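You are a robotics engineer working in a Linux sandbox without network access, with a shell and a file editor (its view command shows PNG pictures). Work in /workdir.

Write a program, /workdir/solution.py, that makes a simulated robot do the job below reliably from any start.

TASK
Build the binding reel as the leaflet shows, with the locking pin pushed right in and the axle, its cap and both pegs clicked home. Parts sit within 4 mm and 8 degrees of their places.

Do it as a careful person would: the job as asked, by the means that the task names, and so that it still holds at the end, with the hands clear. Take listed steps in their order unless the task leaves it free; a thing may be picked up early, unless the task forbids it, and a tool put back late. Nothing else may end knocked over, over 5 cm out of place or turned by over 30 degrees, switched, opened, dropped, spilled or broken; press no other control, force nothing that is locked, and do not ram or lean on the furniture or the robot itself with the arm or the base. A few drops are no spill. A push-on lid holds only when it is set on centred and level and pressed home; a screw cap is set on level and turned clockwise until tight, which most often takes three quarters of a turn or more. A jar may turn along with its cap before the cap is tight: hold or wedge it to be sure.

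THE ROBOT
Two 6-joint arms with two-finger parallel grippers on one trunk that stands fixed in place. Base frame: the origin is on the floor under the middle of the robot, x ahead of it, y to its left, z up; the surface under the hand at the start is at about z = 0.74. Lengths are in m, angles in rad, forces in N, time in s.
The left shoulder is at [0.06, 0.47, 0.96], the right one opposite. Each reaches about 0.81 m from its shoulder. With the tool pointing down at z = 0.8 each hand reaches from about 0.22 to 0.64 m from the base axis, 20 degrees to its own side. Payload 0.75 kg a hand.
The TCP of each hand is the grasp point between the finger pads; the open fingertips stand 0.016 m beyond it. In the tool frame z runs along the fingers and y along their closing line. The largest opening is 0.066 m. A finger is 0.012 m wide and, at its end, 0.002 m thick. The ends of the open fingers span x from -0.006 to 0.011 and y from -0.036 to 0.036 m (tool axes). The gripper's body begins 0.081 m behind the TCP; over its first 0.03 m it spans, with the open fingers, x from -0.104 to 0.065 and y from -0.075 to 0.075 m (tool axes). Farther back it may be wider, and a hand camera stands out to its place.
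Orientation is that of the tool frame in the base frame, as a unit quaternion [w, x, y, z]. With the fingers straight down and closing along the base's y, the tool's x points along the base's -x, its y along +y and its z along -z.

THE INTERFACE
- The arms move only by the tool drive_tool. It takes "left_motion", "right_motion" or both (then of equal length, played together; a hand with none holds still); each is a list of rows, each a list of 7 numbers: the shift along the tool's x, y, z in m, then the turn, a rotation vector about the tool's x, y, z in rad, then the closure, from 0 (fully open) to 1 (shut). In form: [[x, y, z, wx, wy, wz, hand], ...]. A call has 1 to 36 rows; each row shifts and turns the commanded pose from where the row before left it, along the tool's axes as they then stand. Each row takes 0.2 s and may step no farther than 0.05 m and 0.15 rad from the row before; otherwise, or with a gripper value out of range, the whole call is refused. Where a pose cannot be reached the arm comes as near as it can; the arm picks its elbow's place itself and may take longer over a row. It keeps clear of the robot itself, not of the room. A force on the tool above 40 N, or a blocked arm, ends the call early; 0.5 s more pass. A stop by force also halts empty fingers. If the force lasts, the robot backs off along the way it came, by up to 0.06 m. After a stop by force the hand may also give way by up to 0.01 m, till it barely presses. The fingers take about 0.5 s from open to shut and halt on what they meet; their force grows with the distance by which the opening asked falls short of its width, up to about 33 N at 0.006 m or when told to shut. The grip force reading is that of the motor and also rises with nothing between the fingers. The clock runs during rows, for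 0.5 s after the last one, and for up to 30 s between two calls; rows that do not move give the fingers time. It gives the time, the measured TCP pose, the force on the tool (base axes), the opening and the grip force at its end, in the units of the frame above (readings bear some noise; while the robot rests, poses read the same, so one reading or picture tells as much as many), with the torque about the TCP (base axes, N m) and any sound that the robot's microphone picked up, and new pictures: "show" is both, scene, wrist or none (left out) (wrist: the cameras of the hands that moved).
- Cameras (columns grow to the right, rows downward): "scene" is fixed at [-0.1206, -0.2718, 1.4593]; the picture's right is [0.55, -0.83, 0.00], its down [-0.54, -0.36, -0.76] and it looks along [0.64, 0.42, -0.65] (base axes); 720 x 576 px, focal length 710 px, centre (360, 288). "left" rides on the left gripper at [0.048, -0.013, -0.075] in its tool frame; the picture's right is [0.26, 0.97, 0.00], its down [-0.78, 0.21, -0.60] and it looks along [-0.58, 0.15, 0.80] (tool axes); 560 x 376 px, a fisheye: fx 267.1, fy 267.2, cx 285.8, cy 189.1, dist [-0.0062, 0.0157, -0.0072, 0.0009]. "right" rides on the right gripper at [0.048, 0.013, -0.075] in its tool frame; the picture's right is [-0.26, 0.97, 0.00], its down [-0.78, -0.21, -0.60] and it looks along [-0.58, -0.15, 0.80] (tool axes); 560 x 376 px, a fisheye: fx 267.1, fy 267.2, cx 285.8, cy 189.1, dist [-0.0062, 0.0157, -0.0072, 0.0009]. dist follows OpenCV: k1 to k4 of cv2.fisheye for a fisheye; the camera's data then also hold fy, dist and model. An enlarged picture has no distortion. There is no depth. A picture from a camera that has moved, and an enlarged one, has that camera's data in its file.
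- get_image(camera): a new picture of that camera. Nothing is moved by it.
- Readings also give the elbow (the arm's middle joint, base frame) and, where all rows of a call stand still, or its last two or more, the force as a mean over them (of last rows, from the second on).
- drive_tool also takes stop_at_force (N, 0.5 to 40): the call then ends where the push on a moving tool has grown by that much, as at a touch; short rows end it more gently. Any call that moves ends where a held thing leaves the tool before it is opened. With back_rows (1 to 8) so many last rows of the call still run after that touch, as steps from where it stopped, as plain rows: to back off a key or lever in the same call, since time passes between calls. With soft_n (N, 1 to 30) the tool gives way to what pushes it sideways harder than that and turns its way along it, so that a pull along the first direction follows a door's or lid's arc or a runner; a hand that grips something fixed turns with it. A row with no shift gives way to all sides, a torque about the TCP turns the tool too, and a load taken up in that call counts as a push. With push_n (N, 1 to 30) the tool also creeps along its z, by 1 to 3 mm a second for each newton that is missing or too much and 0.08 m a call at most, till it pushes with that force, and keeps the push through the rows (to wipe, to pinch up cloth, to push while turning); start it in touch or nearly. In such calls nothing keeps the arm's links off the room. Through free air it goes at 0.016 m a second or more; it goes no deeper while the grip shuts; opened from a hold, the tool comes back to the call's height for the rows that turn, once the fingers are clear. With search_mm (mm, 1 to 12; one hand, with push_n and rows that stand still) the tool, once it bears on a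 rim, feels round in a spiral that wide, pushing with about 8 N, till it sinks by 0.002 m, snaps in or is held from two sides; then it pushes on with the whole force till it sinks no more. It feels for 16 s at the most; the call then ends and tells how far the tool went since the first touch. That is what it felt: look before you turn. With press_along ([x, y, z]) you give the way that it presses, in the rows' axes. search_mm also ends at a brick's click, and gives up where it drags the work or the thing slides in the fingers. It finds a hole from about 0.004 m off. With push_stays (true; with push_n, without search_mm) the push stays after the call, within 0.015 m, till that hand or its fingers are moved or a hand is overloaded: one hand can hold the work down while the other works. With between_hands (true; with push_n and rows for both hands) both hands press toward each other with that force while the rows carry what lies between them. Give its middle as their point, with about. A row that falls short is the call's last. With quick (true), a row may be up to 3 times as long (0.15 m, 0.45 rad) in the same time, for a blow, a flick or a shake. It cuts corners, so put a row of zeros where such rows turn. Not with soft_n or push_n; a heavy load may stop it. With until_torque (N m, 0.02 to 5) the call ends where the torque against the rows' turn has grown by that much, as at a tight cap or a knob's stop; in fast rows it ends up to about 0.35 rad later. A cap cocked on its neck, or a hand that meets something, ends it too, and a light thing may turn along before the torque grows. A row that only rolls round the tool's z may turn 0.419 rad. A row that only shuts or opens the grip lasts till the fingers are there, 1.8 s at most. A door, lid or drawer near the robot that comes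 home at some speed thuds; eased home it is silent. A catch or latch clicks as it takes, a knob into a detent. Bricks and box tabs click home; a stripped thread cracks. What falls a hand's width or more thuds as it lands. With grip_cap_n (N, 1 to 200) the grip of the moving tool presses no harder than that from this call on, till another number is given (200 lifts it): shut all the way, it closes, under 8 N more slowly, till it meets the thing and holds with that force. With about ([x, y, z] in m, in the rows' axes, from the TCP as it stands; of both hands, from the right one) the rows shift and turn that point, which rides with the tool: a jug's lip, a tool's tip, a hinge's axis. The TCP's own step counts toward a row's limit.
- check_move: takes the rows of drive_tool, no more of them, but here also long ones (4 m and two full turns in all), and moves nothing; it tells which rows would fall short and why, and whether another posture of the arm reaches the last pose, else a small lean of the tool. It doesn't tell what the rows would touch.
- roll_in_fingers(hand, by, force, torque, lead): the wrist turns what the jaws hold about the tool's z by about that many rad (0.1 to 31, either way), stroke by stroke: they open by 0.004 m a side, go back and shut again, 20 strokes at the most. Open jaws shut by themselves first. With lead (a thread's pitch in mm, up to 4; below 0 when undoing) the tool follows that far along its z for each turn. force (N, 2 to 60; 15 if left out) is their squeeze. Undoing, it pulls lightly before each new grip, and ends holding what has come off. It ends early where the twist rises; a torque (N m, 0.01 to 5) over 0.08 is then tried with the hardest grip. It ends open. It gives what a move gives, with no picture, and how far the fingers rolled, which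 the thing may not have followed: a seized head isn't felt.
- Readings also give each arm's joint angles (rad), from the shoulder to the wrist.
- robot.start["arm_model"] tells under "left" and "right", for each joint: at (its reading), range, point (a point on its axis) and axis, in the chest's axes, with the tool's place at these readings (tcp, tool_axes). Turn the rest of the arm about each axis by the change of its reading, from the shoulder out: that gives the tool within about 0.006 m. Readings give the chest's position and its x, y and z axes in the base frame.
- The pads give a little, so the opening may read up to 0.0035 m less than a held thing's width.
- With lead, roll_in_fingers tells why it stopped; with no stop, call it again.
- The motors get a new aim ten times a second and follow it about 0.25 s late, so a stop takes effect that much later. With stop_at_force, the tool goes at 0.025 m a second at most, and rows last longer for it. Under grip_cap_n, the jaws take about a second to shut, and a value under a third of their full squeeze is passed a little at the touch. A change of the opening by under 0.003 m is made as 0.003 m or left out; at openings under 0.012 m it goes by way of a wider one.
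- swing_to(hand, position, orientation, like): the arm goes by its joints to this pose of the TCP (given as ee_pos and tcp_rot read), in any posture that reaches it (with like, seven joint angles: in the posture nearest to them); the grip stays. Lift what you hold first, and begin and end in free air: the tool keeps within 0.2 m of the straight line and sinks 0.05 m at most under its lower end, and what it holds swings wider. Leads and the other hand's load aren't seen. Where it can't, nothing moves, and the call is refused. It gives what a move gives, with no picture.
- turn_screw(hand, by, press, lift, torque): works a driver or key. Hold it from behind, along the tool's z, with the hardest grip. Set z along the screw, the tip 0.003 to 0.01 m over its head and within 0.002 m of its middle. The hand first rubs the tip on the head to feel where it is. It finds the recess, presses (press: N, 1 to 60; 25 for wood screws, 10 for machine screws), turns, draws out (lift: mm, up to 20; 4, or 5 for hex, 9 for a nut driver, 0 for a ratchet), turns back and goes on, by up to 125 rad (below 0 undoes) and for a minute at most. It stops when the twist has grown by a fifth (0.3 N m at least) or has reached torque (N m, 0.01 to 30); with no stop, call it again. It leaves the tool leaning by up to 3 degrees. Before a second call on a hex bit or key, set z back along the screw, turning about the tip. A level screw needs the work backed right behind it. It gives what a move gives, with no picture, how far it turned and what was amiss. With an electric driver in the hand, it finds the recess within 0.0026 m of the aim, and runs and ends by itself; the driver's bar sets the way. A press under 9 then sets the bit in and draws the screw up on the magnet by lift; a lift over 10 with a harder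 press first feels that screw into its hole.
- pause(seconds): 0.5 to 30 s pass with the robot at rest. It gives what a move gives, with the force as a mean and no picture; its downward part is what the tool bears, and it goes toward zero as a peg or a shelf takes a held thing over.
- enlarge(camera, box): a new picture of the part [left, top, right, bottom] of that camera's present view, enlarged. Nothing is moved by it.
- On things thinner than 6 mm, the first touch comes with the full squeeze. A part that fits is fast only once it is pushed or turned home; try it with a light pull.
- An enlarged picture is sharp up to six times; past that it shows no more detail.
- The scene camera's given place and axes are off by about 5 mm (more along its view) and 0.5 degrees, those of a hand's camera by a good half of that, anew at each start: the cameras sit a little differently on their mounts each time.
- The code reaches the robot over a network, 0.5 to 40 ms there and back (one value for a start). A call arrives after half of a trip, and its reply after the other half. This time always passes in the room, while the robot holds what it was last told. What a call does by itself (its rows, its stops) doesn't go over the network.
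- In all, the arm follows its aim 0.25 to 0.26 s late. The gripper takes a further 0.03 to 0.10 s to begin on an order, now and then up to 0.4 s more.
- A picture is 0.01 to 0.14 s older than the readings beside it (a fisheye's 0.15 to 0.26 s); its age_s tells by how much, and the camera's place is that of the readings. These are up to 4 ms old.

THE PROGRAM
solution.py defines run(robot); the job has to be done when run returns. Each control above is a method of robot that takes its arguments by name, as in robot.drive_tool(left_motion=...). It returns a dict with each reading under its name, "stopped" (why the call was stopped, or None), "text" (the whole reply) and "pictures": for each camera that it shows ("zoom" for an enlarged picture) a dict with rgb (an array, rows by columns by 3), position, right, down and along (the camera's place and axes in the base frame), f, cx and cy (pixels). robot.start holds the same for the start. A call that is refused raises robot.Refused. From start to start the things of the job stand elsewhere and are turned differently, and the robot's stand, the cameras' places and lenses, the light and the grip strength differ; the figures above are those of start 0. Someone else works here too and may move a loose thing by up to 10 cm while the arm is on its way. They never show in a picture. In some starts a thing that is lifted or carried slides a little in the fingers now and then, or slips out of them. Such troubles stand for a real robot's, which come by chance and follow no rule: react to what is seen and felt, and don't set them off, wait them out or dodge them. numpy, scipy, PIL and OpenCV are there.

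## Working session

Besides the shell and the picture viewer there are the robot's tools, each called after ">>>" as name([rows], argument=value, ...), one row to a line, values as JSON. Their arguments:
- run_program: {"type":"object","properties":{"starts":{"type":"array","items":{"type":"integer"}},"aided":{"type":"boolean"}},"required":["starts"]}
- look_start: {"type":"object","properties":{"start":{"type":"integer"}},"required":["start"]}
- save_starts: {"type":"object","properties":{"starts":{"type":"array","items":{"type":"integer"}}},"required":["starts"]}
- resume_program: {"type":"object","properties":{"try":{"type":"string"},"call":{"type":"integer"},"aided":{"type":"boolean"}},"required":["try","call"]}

Start 0 reads:
t: 0.0
left_ee_pos: [0.362, 0.2075, 1.0507]
left_tcp_rot: [-0.005, 0.002, 1.0, 0.005]
left_contact_force: [-0.6, -0.2, -0.3]
left_moment: [0.02, -0.01, 0.0]
left_finger_gap: 0.066
left_grip_force: 0.1
left_joint angles: [0.714, 0.148, 0.0, 1.415, 0.0, 1.595, 0.71]
left_elbow: [0.1381, 0.402, 1.248]
right_ee_pos: [0.3258, -0.134, 1.0187]
right_tcp_rot: [-0.005, 0.001, 1.0, -0.006]
right_contact_force: [0.2, 1.2, 0.5]
right_moment: [0.02, 0.03, -0.02]
right_finger_gap: 0.066
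right_grip_force: 0.1
right_joint angles: [0.901, 0.25, 0.0, 1.379, 0.002, 1.529, 0.901]
right_elbow: [0.1419, -0.367, 1.2361]
chest position: [-0.0, 0.0, 0.96]
chest axes: [[1.0, 0.0, 0.0], [0.0, 1.0, 0.0], [0.0, 0.0, 1.0]]
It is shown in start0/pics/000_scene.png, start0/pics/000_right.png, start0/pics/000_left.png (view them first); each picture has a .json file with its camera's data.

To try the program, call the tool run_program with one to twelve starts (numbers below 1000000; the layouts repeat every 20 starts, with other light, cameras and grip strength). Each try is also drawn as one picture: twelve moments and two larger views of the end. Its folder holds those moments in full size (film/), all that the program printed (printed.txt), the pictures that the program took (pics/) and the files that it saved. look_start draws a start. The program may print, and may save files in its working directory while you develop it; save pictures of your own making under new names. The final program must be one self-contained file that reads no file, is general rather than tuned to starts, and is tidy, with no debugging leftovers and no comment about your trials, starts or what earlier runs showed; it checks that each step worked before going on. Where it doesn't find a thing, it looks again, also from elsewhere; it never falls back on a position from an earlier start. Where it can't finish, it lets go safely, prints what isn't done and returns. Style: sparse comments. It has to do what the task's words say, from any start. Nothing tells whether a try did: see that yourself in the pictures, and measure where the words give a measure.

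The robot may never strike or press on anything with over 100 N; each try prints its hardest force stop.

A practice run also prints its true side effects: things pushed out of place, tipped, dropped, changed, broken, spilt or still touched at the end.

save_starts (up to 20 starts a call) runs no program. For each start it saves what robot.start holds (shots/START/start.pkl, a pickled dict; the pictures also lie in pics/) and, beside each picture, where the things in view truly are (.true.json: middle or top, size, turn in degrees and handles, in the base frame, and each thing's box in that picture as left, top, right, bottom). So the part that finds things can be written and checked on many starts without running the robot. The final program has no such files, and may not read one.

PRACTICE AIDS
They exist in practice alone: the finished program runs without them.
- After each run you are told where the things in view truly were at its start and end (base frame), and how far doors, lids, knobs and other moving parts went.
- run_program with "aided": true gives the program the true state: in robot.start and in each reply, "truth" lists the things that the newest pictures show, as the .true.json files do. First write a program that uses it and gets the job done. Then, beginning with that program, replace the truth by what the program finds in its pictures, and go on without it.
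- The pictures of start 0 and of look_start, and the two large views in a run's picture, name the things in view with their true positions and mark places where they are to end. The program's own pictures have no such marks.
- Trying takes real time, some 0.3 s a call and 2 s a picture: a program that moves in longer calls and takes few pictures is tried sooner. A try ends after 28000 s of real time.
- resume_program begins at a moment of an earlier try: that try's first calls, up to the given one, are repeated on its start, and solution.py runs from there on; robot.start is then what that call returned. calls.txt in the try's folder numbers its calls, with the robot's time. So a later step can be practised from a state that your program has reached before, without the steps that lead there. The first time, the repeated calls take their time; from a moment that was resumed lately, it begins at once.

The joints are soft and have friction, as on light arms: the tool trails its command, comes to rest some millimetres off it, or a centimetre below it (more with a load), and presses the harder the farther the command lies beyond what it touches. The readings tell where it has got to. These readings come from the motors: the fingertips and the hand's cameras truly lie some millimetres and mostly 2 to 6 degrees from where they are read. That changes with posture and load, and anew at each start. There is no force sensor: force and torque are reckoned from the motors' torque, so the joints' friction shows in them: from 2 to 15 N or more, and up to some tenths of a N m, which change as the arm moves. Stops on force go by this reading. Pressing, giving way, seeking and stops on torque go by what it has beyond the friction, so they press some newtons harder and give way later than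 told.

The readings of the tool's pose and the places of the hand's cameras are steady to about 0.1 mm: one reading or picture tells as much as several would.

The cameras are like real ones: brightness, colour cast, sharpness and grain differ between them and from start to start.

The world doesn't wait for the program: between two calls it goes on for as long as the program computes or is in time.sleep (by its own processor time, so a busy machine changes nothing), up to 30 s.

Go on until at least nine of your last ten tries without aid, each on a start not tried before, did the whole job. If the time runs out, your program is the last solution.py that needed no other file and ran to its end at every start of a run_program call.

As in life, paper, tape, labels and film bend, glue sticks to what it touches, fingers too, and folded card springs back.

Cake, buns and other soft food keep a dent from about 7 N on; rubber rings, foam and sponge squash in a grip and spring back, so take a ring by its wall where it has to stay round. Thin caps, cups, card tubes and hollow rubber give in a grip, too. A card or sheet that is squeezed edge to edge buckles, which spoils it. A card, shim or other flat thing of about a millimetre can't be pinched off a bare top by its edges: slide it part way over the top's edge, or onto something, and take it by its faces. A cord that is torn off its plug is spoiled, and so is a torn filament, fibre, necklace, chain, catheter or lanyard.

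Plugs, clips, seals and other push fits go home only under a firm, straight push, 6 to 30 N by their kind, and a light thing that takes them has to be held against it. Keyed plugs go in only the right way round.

```bash
cd /workdir; ls -laR . | head -50; cat start0/pics/*.json; python3 -V; nproc; free -g
```

```text
.:
total 16
drwxr-xr-x  4 agent agent 4096 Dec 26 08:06 .
drwxr-xr-x 22 root  root  4096 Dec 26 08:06 ..
drwxr-xr-x  2 agent agent 4096 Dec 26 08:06 pics
drwxr-xr-x  3 agent agent 4096 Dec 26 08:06 start0

./pics:
total 8
drwxr-xr-x 2 agent agent 4096 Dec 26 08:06 .
drwxr-xr-x 4 agent agent 4096 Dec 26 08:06 ..

./start0:
total 12
drwxr-xr-x 3 agent agent 4096 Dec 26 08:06 .
drwxr-xr-x 4 agent agent 4096 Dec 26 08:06 ..
drwxr-xr-x 2 agent agent 4096 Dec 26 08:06 pics

./start0/pics:
total 1248
drwxr-xr-x 2 agent agent   4096 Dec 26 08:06 .
drwxr-xr-x 3 agent agent   4096 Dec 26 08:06 ..
-rw-r--r-- 1 agent agent    272 Jan  1  1970 000_left.json
-rw-r--r-- 1 agent agent 295189 Jan  1  1970 000_left.png
-rw-r--r-- 1 agent agent    278 Jan  1  1970 000_right.json
-rw-r--r-- 1 agent agent 293254 Jan  1  1970 000_right.png
-rw-r--r-- 1 agent agent    198 Jan  1  1970 000_scene.json
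-rw-r--r-- 1 agent agent 661892 Jan  1  1970 000_scene.png
{"position": [0.3149, 0.194, 1.1256], "right": [-0.2544, 0.967, 0.0118], "down": [0.7825, 0.1985, 0.5901], "along": [0.5684, 0.1594, -0.8072], "f": 267.1, "cx": 285.8, "cy": 189.1, "fy": 267.2, "dist": [-0.0062, 0.0157, -0.0072, 0.0009], "model": "fisheye", "age_s": 0.17}{"position": [0.2782, -0.1203, 1.0935], "right": [0.2561, 0.9666, -0.0146], "down": [0.7816, -0.1982, 0.5915], "along": [0.5688, -0.1629, -0.8062], "f": 267.1, "cx": 285.8, "cy": 189.1, "fy": 267.2, "dist": [-0.0062, 0.0157, -0.0072, 0.0009], "model": "fisheye", "age_s": 0.231}{"position": [-0.1206, -0.2718, 1.4593], "right": [0.5503, -0.835, 0.0], "down": [-0.5409, -0.3564, -0.7618], "along": [0.6361, 0.4192, -0.6478], "f": 709.5, "cx": 360.0, "cy": 288.0, "age_s": 0.08}Python 3.13.15
2
               total        used        free      shared  buff/cache   available
Mem:               3           0           3           0           0           3
Swap:              0           0           0
```

View /workdir/start0/pics/000_scene.png

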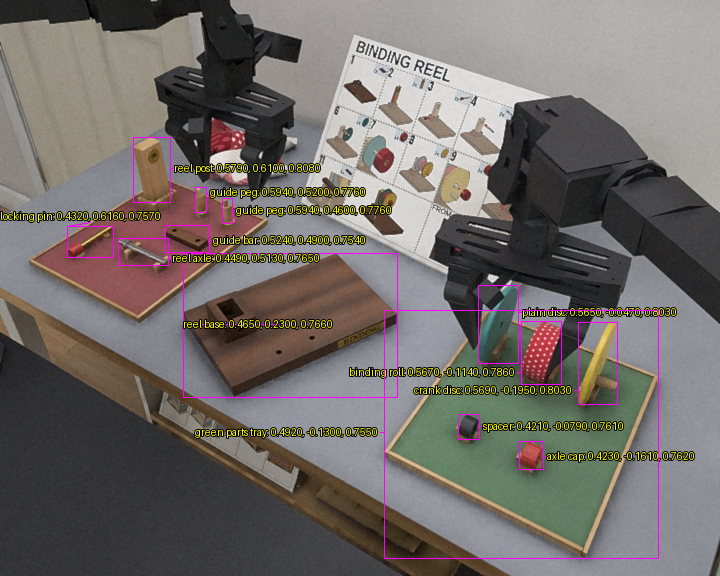

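View /workdir/start0/pics/000_right.png

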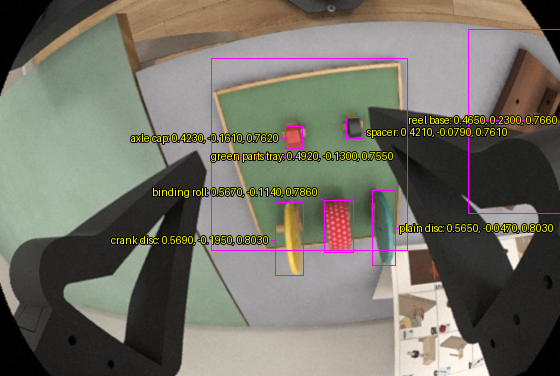

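View /workdir/start0/pics/000_left.png

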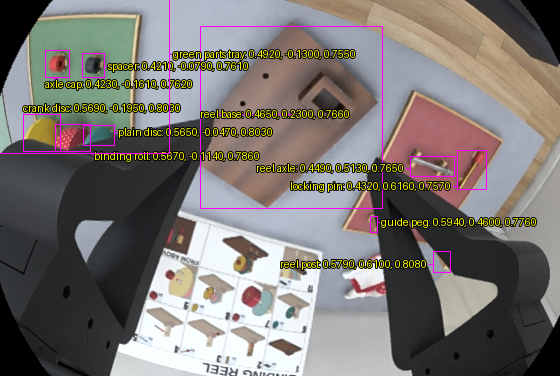

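>>> save_starts(starts=[0,1,2,3,4,5,6,7,8,9,10,11,12,13,14,15,16,17,18,19])

```text
shots/0: start.pkl, pics/000_scene.true.json, pics/000_right.true.json, pics/000_left.true.json
shots/1: start.pkl, pics/000_scene.true.json, pics/000_right.true.json, pics/000_left.true.json
shots/2: start.pkl, pics/000_scene.true.json, pics/000_right.true.json, pics/000_left.true.json
shots/3: start.pkl, pics/000_scene.true.json, pics/000_right.true.json, pics/000_left.true.json
shots/4: start.pkl, pics/000_scene.true.json, pics/000_right.true.json, pics/000_left.true.json
shots/5: start.pkl, pics/000_scene.true.json, pics/000_right.true.json, pics/000_left.true.json
shots/6: start.pkl, pics/000_scene.true.json, pics/000_right.true.json, pics/000_left.true.json
shots/7: start.pkl, pics/000_scene.true.json, pics/000_right.true.json, pics/000_left.true.json
shots/8: start.pkl, pics/000_scene.true.json, pics/000_right.true.json, pics/000_left.true.json
shots/9: start.pkl, pics/000_scene.true.json, pics/000_right.true.json, pics/000_left.true.json
shots/10: start.pkl, pics/000_scene.true.json, pics/000_right.true.json, pics/000_left.true.json
shots/11: start.pkl, pics/000_scene.true.json, pics/000_right.true.json, pics/000_left.true.json
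shots/12: start.pkl, pics/000_scene.true.json, pics/000_right.true.json, pics/000_left.true.json
shots/13: start.pkl, pics/000_scene.true.json, pics/000_right.true.json, pics/000_left.true.json
shots/14: start.pkl, pics/000_scene.true.json, pics/000_right.true.json, pics/000_left.true.json
shots/15: start.pkl, pics/000_scene.true.json, pics/000_right.true.json, pics/000_left.true.json
shots/16: start.pkl, pics/000_scene.true.json, pics/000_right.true.json, pics/000_left.true.json
shots/17: start.pkl, pics/000_scene.true.json, pics/000_right.true.json, pics/000_left.true.json
shots/18: start.pkl, pics/000_scene.true.json, pics/000_right.true.json, pics/000_left.true.json
shots/19: start.pkl, pics/000_scene.true.json, pics/000_right.true.json, pics/000_left.true.json
```

>>> look_start(start=1)

```text
t: 0.0
left_ee_pos: [0.2635, 0.1194, 1.0842]
left_tcp_rot: [-0.003, 0.002, 1.0, 0.007]
left_contact_force: [-0.2, 0.7, -0.9]
left_moment: [-0.04, 0.0, 0.0]
left_finger_gap: 0.066
left_grip_force: 0.1
left_joint angles: [1.045, 0.178, 0.0, 1.262, 0.0, 1.719, 1.04]
left_elbow: [0.116, 0.3742, 1.245]
right_ee_pos: [0.3622, -0.2073, 1.0528]
right_tcp_rot: [-0.005, -0.002, 1.0, -0.006]
right_contact_force: [-0.5, 0.1, 0.1]
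right_moment: [0.02, -0.02, 0.0]
right_finger_gap: 0.066
right_grip_force: 0.0
right_joint angles: [0.716, 0.15, 0.0, 1.405, 0.0, 1.604, 0.712]
right_elbow: [0.1382, -0.402, 1.248]
chest position: [0.0001, 0.0, 0.9601]
chest axes: [[1.0, 0.0, 0.0], [0.0, 1.0, 0.0], [0.0, 0.0, 1.0]]
pictures: runs/002_start1/pics/000_scene.png, runs/002_start1/pics/000_right.png, runs/002_start1/pics/000_left.png
```

```bash
cd /workdir; ls -la shots/0 shots/0/pics; cat shots/0/pics/000_scene.true.json; echo; python3 -c "
import pickle
d=pickle.load(open('shots/0/start.pkl','rb'))
for k,v in d.items():
    if k=='pictures':
        for c,p in v.items(): print(c,{a:(b.shape if a=='rgb' else b) for a,b in p.items()})
    else: print(k,repr(v))
"; pip list 2>/dev/null; which gcc g++ cc
```

```text
shots/0:
total 2468
drwxr-xr-x  3 agent agent    4096 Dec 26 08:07 .
drwxr-xr-x 22 agent agent    4096 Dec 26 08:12 ..
drwxr-xr-x  2 agent agent    4096 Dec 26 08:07 pics
-rw-r--r--  1 agent agent 2512382 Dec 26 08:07 start.pkl

shots/0/pics:
total 1264
drwxr-xr-x 2 agent agent   4096 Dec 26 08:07 .
drwxr-xr-x 3 agent agent   4096 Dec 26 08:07 ..
-rw-r--r-- 1 agent agent    272 Jan  1  1970 000_left.json
-rw-r--r-- 1 agent agent 285414 Jan  1  1970 000_left.png
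-rw-r--r-- 1 agent agent   2184 Jan  1  1970 000_left.true.json
-rw-r--r-- 1 agent agent    278 Jan  1  1970 000_right.json
-rw-r--r-- 1 agent agent 296950 Jan  1  1970 000_right.png
-rw-r--r-- 1 agent agent   2080 Jan  1  1970 000_right.true.json
-rw-r--r-- 1 agent agent    198 Jan  1  1970 000_scene.json
-rw-r--r-- 1 agent agent 672851 Jan  1  1970 000_scene.png
-rw-r--r-- 1 agent agent   2255 Jan  1  1970 000_scene.true.json
{"time_s": 0.0, "things": [{"name": "reel base", "centre": [0.465, 0.23, 0.766], "size": [0.26, 0.17, 0.052], "yaw": -24.0, "tilt": 0, "foot_top_z": [0.74, 0.792], "box": [183, 253, 397, 397]}, {"name": "reel post", "centre": [0.579, 0.61, 0.808], "size": [0.12, 0.04, 0.024], "yaw": -96.0, "tilt": 90, "foot_top_z": [0.748, 0.868], "box": [133, 137, 170, 202]}, {"name": "locking pin", "centre": [0.432, 0.616, 0.757], "size": [0.018, 0.018, 0.086], "yaw": -90.0, "tilt": 90, "foot_top_z": [0.748, 0.766], "box": [67, 226, 113, 257]}, {"name": "spacer", "centre": [0.421, -0.079, 0.761], "size": [0.026, 0.026, 0.016], "yaw": -161.0, "tilt": 90, "foot_top_z": [0.748, 0.774], "box": [458, 414, 479, 439]}, {"name": "plain disc", "centre": [0.565, -0.047, 0.803], "size": [0.109, 0.109, 0.008], "yaw": -164.0, "tilt": 90, "foot_top_z": [0.748, 0.857], "box": [478, 285, 518, 363]}, {"name": "binding roll", "centre": [0.567, -0.114, 0.786], "size": [0.075, 0.075, 0.032], "yaw": -161.0, "tilt": 90, "foot_top_z": [0.748, 0.823], "box": [521, 321, 561, 384]}, {"name": "crank disc", "centre": [0.569, -0.195, 0.803], "size": [0.109, 0.109, 0.034], "yaw": 92.0, "tilt": 90, "foot_top_z": [0.748, 0.857], "box": [578, 322, 617, 404]}, {"name": "guide bar", "centre": [0.524, 0.49, 0.754], "size": [0.076, 0.022, 0.012], "yaw": -90.0, "tilt": 0, "foot_top_z": [0.748, 0.76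], "box": [165, 225, 209, 252]}, {"name": "reel axle", "centre": [0.449, 0.513, 0.765], "size": [0.016, 0.016, 0.104], "yaw": -91.0, "tilt": 90, "foot_top_z": [0.757, 0.773], "box": [118, 238, 168, 265]}, {"name": "axle cap", "centre": [0.423, -0.161, 0.762], "size": [0.028, 0.028, 0.02], "yaw": 95.0, "tilt": 90, "foot_top_z": [0.748, 0.776], "box": [519, 441, 543, 469]}, {"name": "guide peg", "centre": [0.594, 0.52, 0.776], "size": [0.014, 0.014, 0.056], "yaw": -90.0, "tilt": 0, "foot_top_z": [0.748, 0.804], "box": [195, 187, 206, 212]}, {"name": "guide peg", "centre": [0.594, 0.46, 0.776], "size": [0.014, 0.014, 0.056], "yaw": -90.0, "tilt": 0, "foot_top_z": [0.748, 0.804], "box": [222, 198, 232, 223]}, {"name": "green parts tray", "centre": [0.492, -0.13, 0.755], "size": [0.25, 0.3, 0.03], "yaw": -89.0, "tilt": 0, "foot_top_z": [0.74, 0.77], "box": [384, 310, 658, 558]}]}
stopped None
text 't: 0.0\nleft_ee_pos: [0.362, 0.2075, 1.0507]\nleft_tcp_rot: [-0.005, 0.002, 1.0, 0.005]\nleft_contact_force: [-0.6, -0.2, -0.3]\nleft_moment: [0.02, -0.01, 0.0]\nleft_finger_gap: 0.066\nleft_grip_force: 0.1\nleft_joint angles: [0.714, 0.148, 0.0, 1.415, 0.0, 1.595, 0.71]\nleft_elbow: [0.1381, 0.402, 1.248]\nright_ee_pos: [0.3258, -0.134, 1.0187]\nright_tcp_rot: [-0.005, 0.001, 1.0, -0.006]\nright_contact_force: [0.2, 1.2, 0.5]\nright_moment: [0.02, 0.03, -0.02]\nright_finger_gap: 0.066\nright_grip_force: 0.1\nright_joint angles: [0.901, 0.25, 0.0, 1.379, 0.002, 1.529, 0.901]\nright_elbow: [0.1419, -0.367, 1.2361]\nchest position: [-0.0, 0.0, 0.96]\nchest axes: [[1.0, 0.0, 0.0], [0.0, 1.0, 0.0], [0.0, 0.0, 1.0]]'
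t 0.0
left_ee_pos [0.362, 0.2075, 1.0507]
left_tcp_rot [-0.005, 0.002, 1.0, 0.005]
left_contact_force [-0.6, -0.2, -0.3]
left_moment [0.02, -0.01, 0.0]
left_finger_gap 0.066
left_grip_force 0.1
left_joint angles [0.714, 0.148, 0.0, 1.415, 0.0, 1.595, 0.71]
left_elbow [0.1381, 0.402, 1.248]
right_ee_pos [0.3258, -0.134, 1.0187]
right_tcp_rot [-0.005, 0.001, 1.0, -0.006]
right_contact_force [0.2, 1.2, 0.5]
right_moment [0.02, 0.03, -0.02]
right_finger_gap 0.066
right_grip_force 0.1
right_joint angles [0.901, 0.25, 0.0, 1.379, 0.002, 1.529, 0.901]
right_elbow [0.1419, -0.367, 1.2361]
chest position [-0.0, 0.0, 0.96]
chest axes [[1.0, 0.0, 0.0], [0.0, 1.0, 0.0], [0.0, 0.0, 1.0]]
scene {'position': array([-0.1206, -0.2718,  1.4593]), 'right': array([ 0.5503, -0.835 ,  0.    ]), 'down': array([-0.5409, -0.3564, -0.7618]), 'along': array([ 0.6361,  0.4192, -0.6478]), 'f': 709.5, 'cx': 360.0, 'cy': 288.0, 'age_s': 0.08, 'rgb': (576, 720, 3)}
right {'position': array([ 0.2782, -0.1203,  1.0935]), 'right': array([ 0.2561,  0.9666, -0.0146]), 'down': array([ 0.7816, -0.1982,  0.5915]), 'along': array([ 0.5688, -0.1629, -0.8062]), 'f': 267.1, 'cx': 285.8, 'cy': 189.1, 'fy': 267.2, 'dist': array([-0.0062,  0.0157, -0.0072,  0.0009]), 'model': 'fisheye', 'age_s': 0.231, 'rgb': (376, 560, 3)}
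left {'position': array([0.3149, 0.194 , 1.1256]), 'right': array([-0.2544,  0.967 ,  0.0118]), 'down': array([0.7825, 0.1985, 0.5901]), 'along': array([ 0.5684,  0.1594, -0.8072]), 'f': 267.1, 'cx': 285.8, 'cy': 189.1, 'fy': 267.2, 'dist': array([-0.0062,  0.0157, -0.0072,  0.0009]), 'model': 'fisheye', 'age_s': 0.17, 'rgb': (376, 560, 3)}
arm_model {'left': {'at': [0.71454, 0.148, 0.0, 1.41459, 0.00017, 1.59453, 0.71105], 'range': [[-3.05433, 3.05433], [-1.81514, 1.22173], [0.0, 0.0], [0.03491, 3.10669], [-3.05433, 3.05433], [-1.8326, 2.19911], [-3.05433, 3.05433]], 'point': [[0.06, 0.47, -0.048], [0.06, 0.47, 0.0], [0.06, 0.47, 0.0], [0.1379, 0.4024, 0.2879], [0.289, 0.2714, 0.2896], [0.3645, 0.2058, 0.2904], [0.3633, 0.2069, 0.1857]], 'axis': [[0.0, 0.0, -1.0], [0.6553, 0.7554, 0.0], [0.0, 0.0, 0.0], [0.6553, 0.7554, 0.0], [-0.7553, 0.6553, -0.0082], [0.6553, 0.7554, -0.0001], [0.0118, -0.0101, 0.9999]], 'slides': [False, False, False, False, False, False, False], 'tcp': [0.3622, 0.2078, 0.0907], 'tool_axes': [[-0.9999, 0.0026, 0.011], [0.0028, 0.9999, 0.0101], [-0.011, 0.0101, -0.9999]]}, 'right': {'at': [0.90076, 0.25028, 0.0, 1.37898, 0.00105, 1.52856, 0.90111], 'range': [[-3.05433, 3.05433], [-1.81514, 1.22173], [0.0, 0.0], [0.03491, 3.10669], [-3.05433, 3.05433], [-1.8326, 2.19911], [-3.05433, 3.05433]], 'point': [[0.06, -0.47, -0.0481], [0.06, -0.47, 0.0], [0.06, -0.47, 0.0], [0.142, -0.3666, 0.2759], [0.266, -0.2101, 0.2642], [0.328, -0.1318, 0.2584], [0.3268, -0.1331, 0.1536]], 'axis': [[0.0, 0.0, 1.0], [-0.7838, 0.621, 0.0], [0.0, 0.0, 0.0], [-0.7838, 0.621, 0.0], [0.62, 0.7824, -0.0585], [-0.7837, 0.6211, 0.0011], [-0.011, -0.0121, -0.9999]], 'slides': [False, False, False, False, False, False, False], 'tcp': [0.3258, -0.1342, 0.0587], 'tool_axes': [[-0.9999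, 0.0012, 0.0102], [0.0011, 0.9999, -0.0121], [-0.0102, -0.0121, -0.9999]]}}which: no gcc in (/usr/local/sbin:/usr/local/bin:/usr/sbin:/usr/bin:/sbin:/bin)
which: no g++ in (/usr/local/sbin:/usr/local/bin:/usr/sbin:/usr/bin:/sbin:/bin)
which: no cc in (/usr/local/sbin:/usr/local/bin:/usr/sbin:/usr/bin:/sbin:/bin)
```

View /workdir/runs/002_start1/pics/000_scene.png

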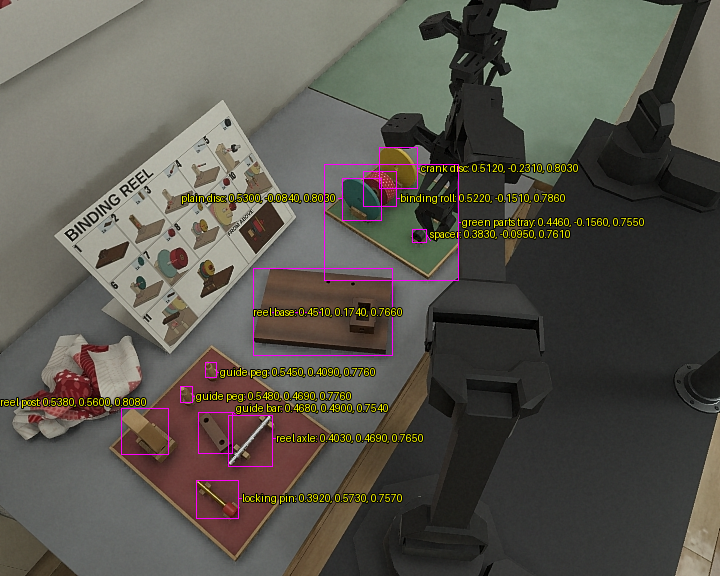

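```bash
cd /workdir; mkdir -p tmp; python3 -c "
import numpy, scipy, cv2, PIL; print(numpy.__version__, scipy.__version__, cv2.__version__, PIL.__version__)
import importlib
for m in ['matplotlib','sklearn','skimage','torch','numba','mujoco']:
    try: importlib.import_module(m); print(m,'yes')
    except Exception as e: print(m,'no')
import cv2, numpy as np, json
for g in range(4):
    ims=[cv2.imread(f'shots/{s}/pics/000_scene.png') for s in range(g*6,min(20,g*6+6))]
    while len(ims)<6: ims.append(np.zeros_like(ims[0]))
    m=np.vstack([np.hstack(ims[:3]),np.hstack(ims[3:])])
    cv2.imwrite(f'tmp/m{g}.png',m)
for s in range(20):
    T={}
    for c in ['scene','left','right']:
        for t in json.load(open(f'shots/{s}/pics/000_{c}.true.json'))['things']:
            T[(t['name'],tuple(t['centre']))]=t
    print(s, json.load(open(f'shots/{s}/pics/000_scene.json'))['position'])
    print('   '+'; '.join(f\"{t['name'].split()[-1] if 'disc' not in t['name'] else t['name'][:5]} {t['centre'][0]:.3f} {t['centre'][1]:.3f} {t['centre'][2]:.3f} {t['yaw']:.0f}\" for k,t in sorted(T.items())))
"
```

```text
2.3.5 1.16.1 4.12.0 12.3.0
matplotlib no
sklearn no
skimage no
torch no
numba no
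mujoco yes
0 [-0.1206, -0.2718, 1.4593]
   cap 0.423 -0.161 0.762 95; roll 0.567 -0.114 0.786 -161; crank 0.569 -0.195 0.803 92; tray 0.492 -0.130 0.755 -89; bar 0.524 0.490 0.754 -90; peg 0.594 0.460 0.776 -90; peg 0.594 0.520 0.776 -90; pin 0.432 0.616 0.757 -90; plain 0.565 -0.047 0.803 -164; axle 0.449 0.513 0.765 -91; base 0.465 0.230 0.766 -24; post 0.579 0.610 0.808 -96; spacer 0.421 -0.079 0.761 -161
1 [0.0872, 0.6183, 1.6582]
   cap 0.373 -0.177 0.762 86; roll 0.522 -0.151 0.786 -170; crank 0.512 -0.231 0.803 83; tray 0.446 -0.156 0.755 -97; bar 0.468 0.490 0.754 -17; peg 0.545 0.409 0.776 -93; peg 0.548 0.469 0.776 -93; pin 0.392 0.573 0.757 -93; plain 0.530 -0.084 0.803 -173; axle 0.403 0.469 0.765 -94; base 0.451 0.174 0.766 27; post 0.538 0.560 0.808 -99; spacer 0.383 -0.095 0.761 -170
2 [0.1179, -0.6251, 1.8906]
   cap 0.373 -0.192 0.762 103; roll 0.508 -0.125 0.786 -153; crank 0.522 -0.205 0.803 100; tray 0.437 -0.151 0.755 -80; bar 0.442 0.477 0.754 -109; peg 0.519 0.393 0.776 -106; peg 0.535 0.451 0.776 -106; pin 0.405 0.586 0.757 -106; plain 0.497 -0.059 0.803 -156; axle 0.394 0.482 0.765 -106; base 0.410 0.207 0.766 170; post 0.545 0.542 0.808 -111; spacer 0.359 -0.112 0.761 -153
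3 [0.0703, 0.8538, 1.44]
   cap 0.411 -0.138 0.762 93; roll 0.557 -0.095 0.786 -163; crank 0.556 -0.176 0.803 90; tray 0.482 -0.108 0.755 -90; bar 0.511 0.492 0.754 -95; peg 0.578 0.456 0.776 -95; peg 0.584 0.516 0.776 -95; pin 0.431 0.625 0.757 -95; plain 0.557 -0.028 0.803 -166; axle 0.439 0.521 0.765 -96; base 0.545 0.229 0.766 104; post 0.577 0.607 0.808 -101; spacer 0.412 -0.056 0.761 -163
4 [0.3236, -0.3853, 1.6268]
   cap 0.416 -0.135 0.762 94; roll 0.561 -0.088 0.786 -162; crank 0.562 -0.169 0.803 91; tray 0.486 -0.104 0.755 -89; bar 0.524 0.490 0.754 -90; peg 0.594 0.460 0.776 -90; peg 0.594 0.520 0.776 -90; pin 0.432 0.615 0.757 -90; plain 0.559 -0.021 0.803 -165; axle 0.449 0.512 0.765 -91; base 0.451 0.225 0.766 -58; post 0.579 0.610 0.808 -96; spacer 0.415 -0.053 0.761 -162
5 [0.3297, -0.4164, 1.6489]
   cap 0.424 -0.220 0.762 93; roll 0.569 -0.176 0.786 -163; crank 0.569 -0.257 0.803 90; tray 0.494 -0.190 0.755 -90; bar 0.513 0.421 0.754 -129; peg 0.587 0.363 0.776 -93; peg 0.590 0.422 0.776 -93; pin 0.434 0.527 0.757 -93; plain 0.569 -0.109 0.803 -166; axle 0.445 0.423 0.765 -94; base 0.506 0.109 0.766 45; post 0.580 0.513 0.808 -99; spacer 0.424 -0.138 0.761 -163
6 [0.0401, -0.6106, 1.8676]
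   cap 0.374 -0.178 0.762 98; roll 0.515 -0.123 0.786 -158; crank 0.521 -0.204 0.803 95; tray 0.442 -0.143 0.755 -86; bar 0.441 0.494 0.754 -104; peg 0.544 0.410 0.776 -90; peg 0.544 0.470 0.776 -90; pin 0.382 0.565 0.757 -90; plain 0.510 -0.056 0.803 -161; axle 0.399 0.462 0.765 -91; base 0.478 0.187 0.766 119; post 0.529 0.560 0.808 -95; spacer 0.368 -0.096 0.761 -158
7 [-0.037, 0.8528, 1.4042]
   cap 0.415 -0.165 0.762 94; roll 0.559 -0.119 0.786 -162; crank 0.560 -0.200 0.803 91; tray 0.484 -0.134 0.755 -89; bar 0.510 0.552 0.754 -86; peg 0.581 0.460 0.776 -95; peg 0.587 0.520 0.776 -95; pin 0.434 0.629 0.757 -95; plain 0.558 -0.052 0.803 -165; axle 0.442 0.525 0.765 -96; base 0.533 0.214 0.766 -110; post 0.580 0.611 0.808 -101; spacer 0.414 -0.083 0.761 -162
8 [-0.0995, 0.4102, 1.6414]
   cap 0.374 -0.220 0.762 93; leaflet 0.760 0.099 0.873 -76; roll 0.519 -0.176 0.786 -163; crank 0.519 -0.257 0.803 90; tray 0.444 -0.190 0.755 -90; bar 0.475 0.457 0.754 20; peg 0.534 0.360 0.776 -92; peg 0.536 0.420 0.776 -92; pin 0.377 0.521 0.757 -92; plain 0.519 -0.109 0.803 -166; tray 0.436 0.444 0.754 -92; axle 0.391 0.417 0.765 -93; base 0.428 0.116 0.766 142; post 0.524 0.511 0.808 -98; spacer 0.374 -0.138 0.761 -163
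9 [0.0421, 0.9419, 1.4412]
   cap 0.370 -0.071 0.762 92; leaflet 0.748 0.219 0.873 -81; roll 0.516 -0.029 0.786 -164; crank 0.515 -0.110 0.803 89; tray 0.441 -0.042 0.755 -91; bar 0.474 0.588 0.754 -99; peg 0.544 0.510 0.776 -90; peg 0.544 0.570 0.776 -90; pin 0.382 0.665 0.757 -90; plain 0.517 0.038 0.803 -167; axle 0.399 0.562 0.765 -91; base 0.434 0.262 0.766 -86; post 0.529 0.660 0.808 -96; spacer 0.372 0.011 0.761 -164
10 [0.0224, -0.2046, 1.6225]Traceback (most recent call last):
  File "<string>", line 19, in <module>
    print('   '+'; '.join(f"{t['name'].split()[-1] if 'disc' not in t['name'] else t['name'][:5]} {t['centre'][0]:.3f} {t['centre'][1]:.3f} {t['centre'][2]:.3f} {t['yaw']:.0f}" for k,t in sorted(T.items())))
                ~~~~~~~~~^^^^^^^^^^^^^^^^^^^^^^^^^^^^^^^^^^^^^^^^^^^^^^^^^^^^^^^^^^^^^^^^^^^^^^^^^^^^^^^^^^^^^^^^^^^^^^^^^^^^^^^^^^^^^^^^^^^^^^^^^^^^^^^^^^^^^^^^^^^^^^^^^^^^^^^^^^^^^^^^^^^^^^^^^^^^^^^^^^^^^
  File "<string>", line 19, in <genexpr>
    print('   '+'; '.join(f"{t['name'].split()[-1] if 'disc' not in t['name'] else t['name'][:5]} {t['centre'][0]:.3f} {t['centre'][1]:.3f} {t['centre'][2]:.3f} {t['yaw']:.0f}" for k,t in sorted(T.items())))
                                                                                                                                                                  ~^^^^^^^
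KeyError: 'yaw'
```

View /workdir/tmp/m0.png

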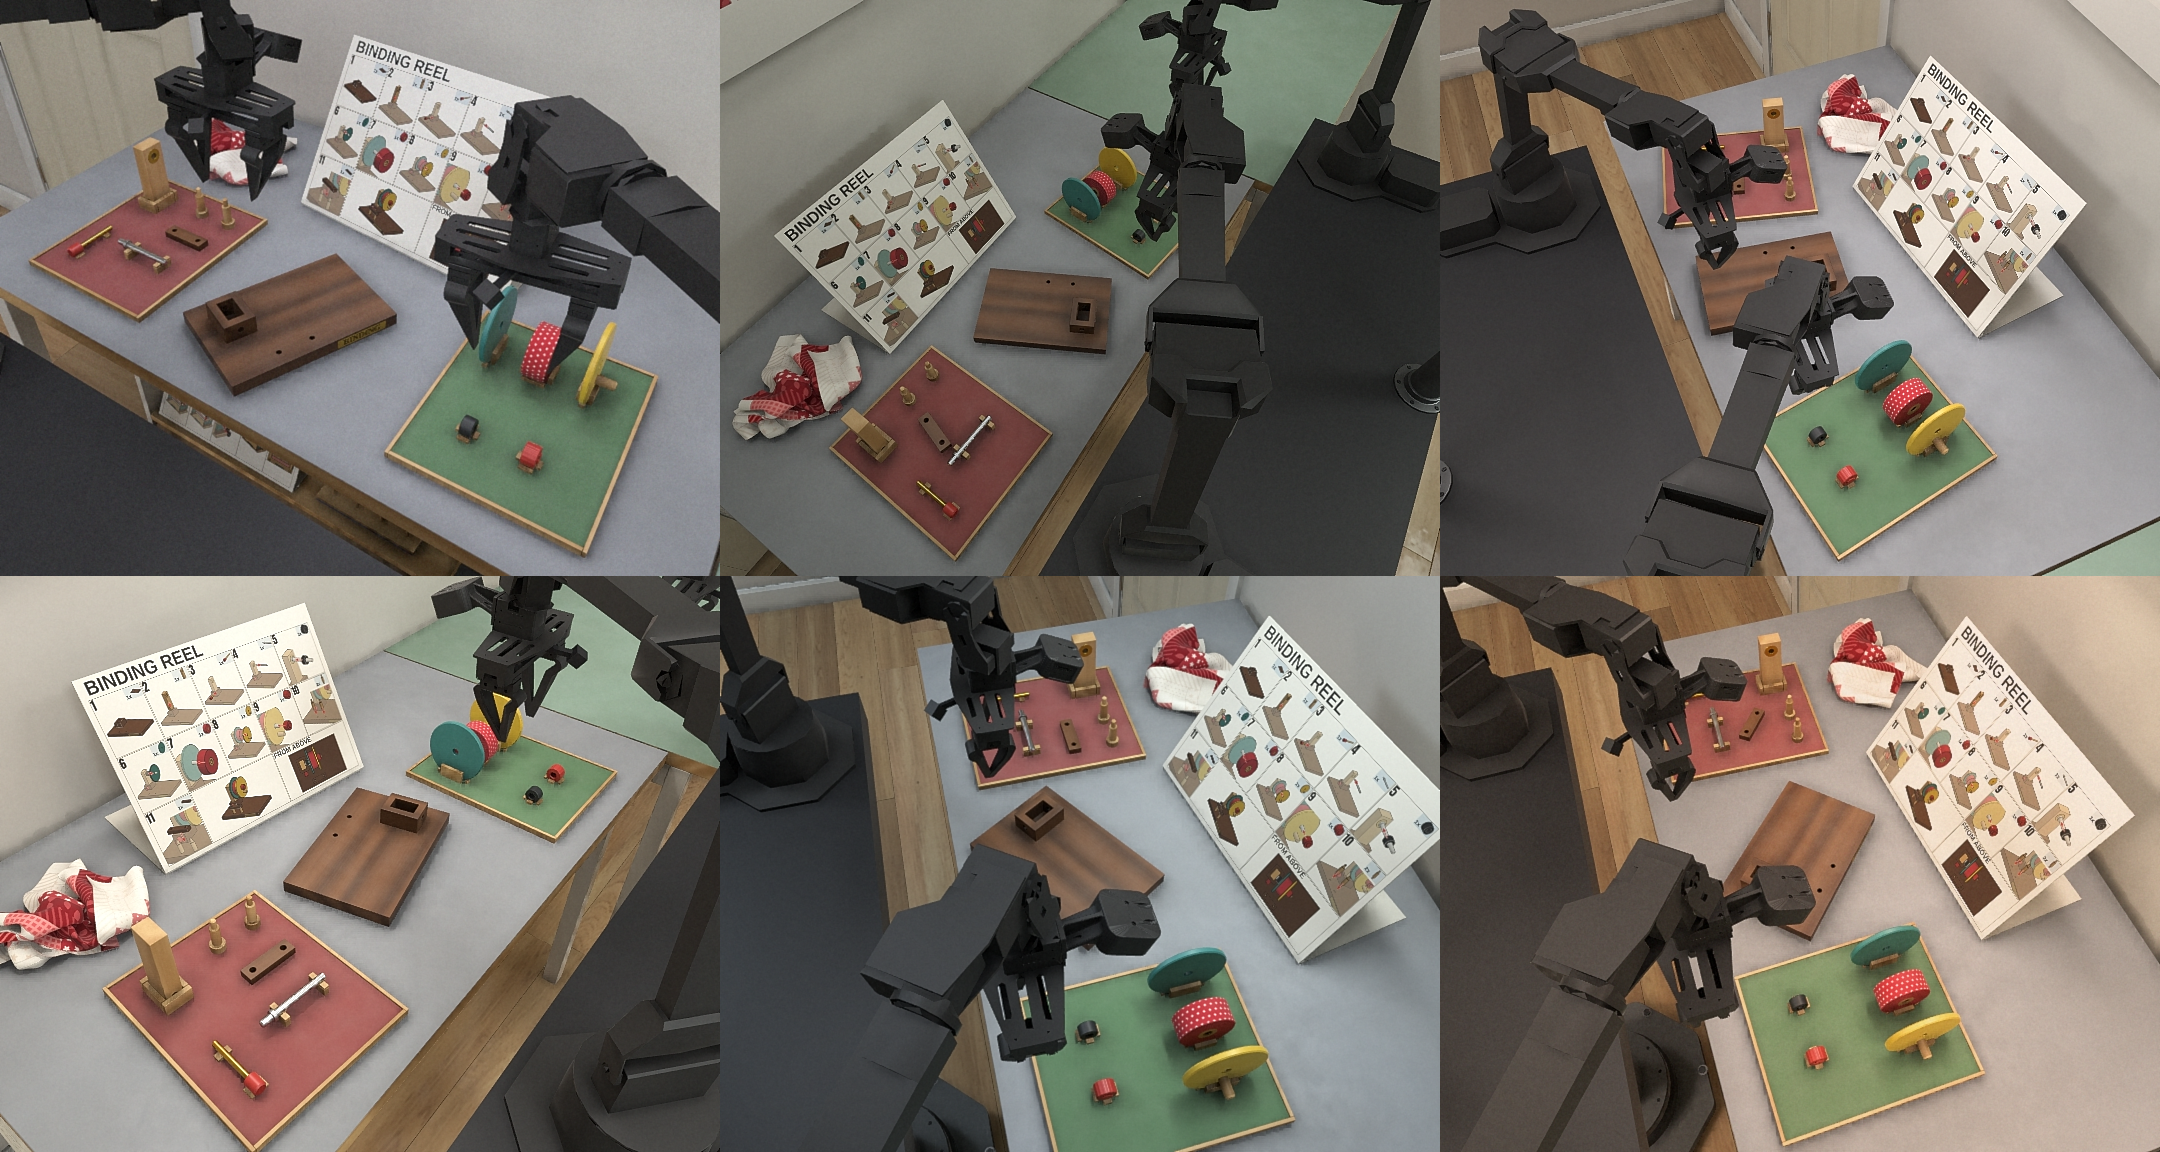

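```bash
cd /workdir; python3 -c "
import json
for s in range(20):
    T={}
    for c in ['scene','left','right']:
        for t in json.load(open(f'shots/{s}/pics/000_{c}.true.json'))['things']:
            T[(t['name'],tuple(t.get('centre',t.get('top',[0,0,0]))))]=t
    if s>=10:
      print(s, json.load(open(f'shots/{s}/pics/000_scene.json'))['position'])
      print('   '+'; '.join(f\"{t['name'].split()[-1] if 'disc' not in t['name'] else t['name'][:5]} {k[1][0]:.3f} {k[1][1]:.3f} {k[1][2]:.3f} {t.get('yaw',999):.0f}\" for k,t in sorted(T.items())))
      for k,t in T.items():
        if 'yaw' not in t: print(t)
for t in json.load(open(f'shots/8/pics/000_scene.true.json'))['things']:
    if 'leaf' in t['name'] or 'tray' in t['name']: print(t)
"
```

```text
10 [0.0224, -0.2046, 1.6225]
   cap 0.316 -0.072 0.762 91; leaflet 0.700 0.282 0.873 -89; roll 0.463 -0.035 0.786 -165; crank 0.459 -0.116 0.803 88; tray 0.387 -0.046 0.755 -93; bar 0.407 0.606 0.754 -95; peg 0.494 0.510 0.776 -90; peg 0.494 0.570 0.776 -90; pin 0.332 0.665 0.757 -90; plain 0.466 0.032 0.803 -168; top 0.680 0.667 0.759 999; tray 0.394 0.590 0.754 -90; axle 0.349 0.562 0.765 -91; base 0.426 0.271 0.766 -59; post 0.479 0.660 0.808 -96; spacer 0.320 0.010 0.761 -165
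{'name': 'quilt top', 'centre': [0.68, 0.667, 0.759], 'corners': [[0.595, 0.646, 0.741], [0.688, 0.534, 0.746], [0.815, 0.608, 0.741], [0.706, 0.779, 0.754]], 'top_z': 0.804, 'own_corners': [[0.758, 0.758, 0.742], [0.638, 0.727, 0.766], [0.725, 0.603, 0.766], [0.815, 0.608, 0.741]], 'lies_open': 0.26}
11 [-0.4082, 0.7479, 1.7928]
   cap 0.355 -0.106 0.762 85; roll 0.505 -0.082 0.786 -171; crank 0.494 -0.162 0.803 83; tray 0.428 -0.085 0.755 -98; bar 0.464 0.584 0.754 -84; peg 0.544 0.510 0.776 -90; peg 0.544 0.570 0.776 -90; pin 0.382 0.665 0.757 -90; plain 0.514 -0.015 0.803 -173; axle 0.399 0.562 0.765 -91; base 0.456 0.289 0.766 -78; post 0.529 0.660 0.808 -96; spacer 0.366 -0.024 0.761 -171
12 [0.1597, 1.1438, 1.758]
   cap 0.419 -0.062 0.762 95; roll 0.563 -0.012 0.786 -161; crank 0.566 -0.093 0.803 93; tray 0.488 -0.029 0.755 -88; bar 0.522 0.561 0.754 -105; peg 0.594 0.510 0.776 -90; peg 0.594 0.570 0.776 -90; pin 0.432 0.665 0.757 -90; plain 0.560 0.055 0.803 -163; tray 0.494 0.590 0.754 -90; axle 0.449 0.562 0.765 -91; base 0.483 0.308 0.766 -94; post 0.579 0.660 0.808 -96; spacer 0.416 0.020 0.761 -161
13 [0.0595, 1.1691, 1.7388]
   cap 0.370 -0.054 0.762 86; leaflet 0.724 0.313 0.873 -91; roll 0.520 -0.029 0.786 -170; crank 0.509 -0.110 0.803 83; tray 0.444 -0.034 0.755 -97; bar 0.449 0.566 0.754 71; peg 0.544 0.510 0.776 -90; peg 0.544 0.570 0.776 -90; pin 0.382 0.665 0.757 -90; plain 0.528 0.037 0.803 -173; axle 0.399 0.562 0.765 -91; base 0.411 0.280 0.766 105; post 0.529 0.660 0.808 -96; spacer 0.381 0.027 0.761 -170
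14 [-0.0587, 0.9259, 1.3703]
   cap 0.381 -0.175 0.762 101; leaflet 0.759 0.188 0.873 -92; roll 0.519 -0.111 0.786 -155; crank 0.529 -0.192 0.803 98; tray 0.446 -0.135 0.755 -82; bar 0.460 0.576 0.754 74; peg 0.511 0.455 0.776 -109; peg 0.530 0.512 0.776 -109; pin 0.406 0.654 0.757 -109; plain 0.509 -0.045 0.803 -158; axle 0.390 0.551 0.765 -109; base 0.404 0.223 0.766 -16; post 0.544 0.602 0.808 -114; spacer 0.370 -0.093 0.761 -155
15 [0.0932, -0.493, 1.9081]
   cap 0.408 -0.118 0.762 88; roll 0.557 -0.088 0.786 -168; crank 0.549 -0.169 0.803 85; tray 0.481 -0.095 0.755 -95; bar 0.509 0.511 0.754 -72; peg 0.594 0.460 0.776 -90; peg 0.594 0.520 0.776 -90; pin 0.432 0.615 0.757 -90; plain 0.563 -0.021 0.803 -171; axle 0.449 0.512 0.765 -91; base 0.477 0.205 0.766 -156; post 0.579 0.610 0.808 -96; spacer 0.416 -0.036 0.761 -168
16 [0.2901, -0.5463, 1.618]
   cap 0.360 -0.262 0.762 93; roll 0.505 -0.218 0.786 -163; crank 0.504 -0.299 0.803 90; tray 0.430 -0.232 0.755 -90; bar 0.466 0.434 0.754 26; peg 0.521 0.345 0.776 -104; peg 0.536 0.403 0.776 -104; pin 0.402 0.535 0.757 -104; plain 0.505 -0.151 0.803 -166; top 0.731 0.517 0.759 999; tray 0.444 0.447 0.754 -104; axle 0.393 0.431 0.765 -105; base 0.479 0.109 0.766 133; post 0.544 0.494 0.808 -110; spacer 0.360 -0.180 0.761 -163
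{'name': 'quilt top', 'centre': [0.731, 0.517, 0.759], 'corners': [[0.645, 0.496, 0.741], [0.739, 0.383, 0.746], [0.865, 0.458, 0.741], [0.756, 0.628, 0.754]], 'top_z': 0.804, 'own_corners': [[0.809, 0.608, 0.742], [0.688, 0.577, 0.766], [0.775, 0.453, 0.766], [0.865, 0.458, 0.741]], 'lies_open': 0.26, 'box': [566, 112, 590, 169]}
17 [0.1971, 0.8408, 1.5539]
   cap 0.427 -0.172 0.762 101; roll 0.565 -0.109 0.786 -155; crank 0.576 -0.190 0.803 98; tray 0.493 -0.133 0.755 -82; bar 0.489 0.493 0.754 -88; peg 0.581 0.515 0.776 -89; peg 0.582 0.455 0.776 -89; pin 0.417 0.606 0.757 -89; plain 0.556 -0.043 0.803 -158; axle 0.436 0.504 0.765 -89; base 0.460 0.248 0.766 152; post 0.564 0.605 0.808 -94; spacer 0.417 -0.091 0.761 -155
18 [-0.0784, -0.286, 1.5588]
   cap 0.371 -0.177 0.762 94; leaflet 0.726 0.150 0.873 -90; roll 0.515 -0.130 0.786 -162; crank 0.516 -0.211 0.803 91; tray 0.440 -0.146 0.755 -89; bar 0.447 0.458 0.754 85; peg 0.540 0.395 0.776 -93; peg 0.544 0.455 0.776 -93; pin 0.388 0.559 0.757 -93; plain 0.514 -0.063 0.803 -165; axle 0.399 0.455 0.765 -94; base 0.417 0.146 0.766 -153; post 0.534 0.546 0.808 -99; spacer 0.369 -0.095 0.761 -162
19 [-0.1251, 0.8761, 1.9064]
   cap 0.315 -0.146 0.762 92; roll 0.461 -0.106 0.786 -164; crank 0.459 -0.187 0.803 89; tray 0.386 -0.118 0.755 -91; bar 0.430 0.547 0.754 62; peg 0.493 0.523 0.776 -88; peg 0.495 0.463 0.776 -88; pin 0.327 0.611 0.757 -88; plain 0.463 -0.039 0.803 -167; axle 0.348 0.509 0.765 -88; base 0.402 0.217 0.766 -109; post 0.474 0.612 0.808 -94; spacer 0.317 -0.064 0.761 -164
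{'name': 'green parts tray', 'centre': [0.444, -0.19, 0.755], 'size': [0.25, 0.3, 0.03], 'yaw': -90.0, 'tilt': 0, 'foot_top_z': [0.74, 0.77], 'box': [362, 197, 546, 334]}
{'name': 'binding reel leaflet', 'centre': [0.76, 0.099, 0.873], 'size': [0.42, 0.193, 0.265], 'yaw': -76.0, 'tilt': 0, 'foot_top_z': [0.74, 1.005], 'box': [114, 62, 343, 305]}
{'name': 'red parts tray', 'centre': [0.436, 0.444, 0.754], 'size': [0.25, 0.3, 0.028], 'yaw': -92.0, 'tilt': 0, 'foot_top_z': [0.74, 0.768], 'box': [60, 323, 269, 543]}
```

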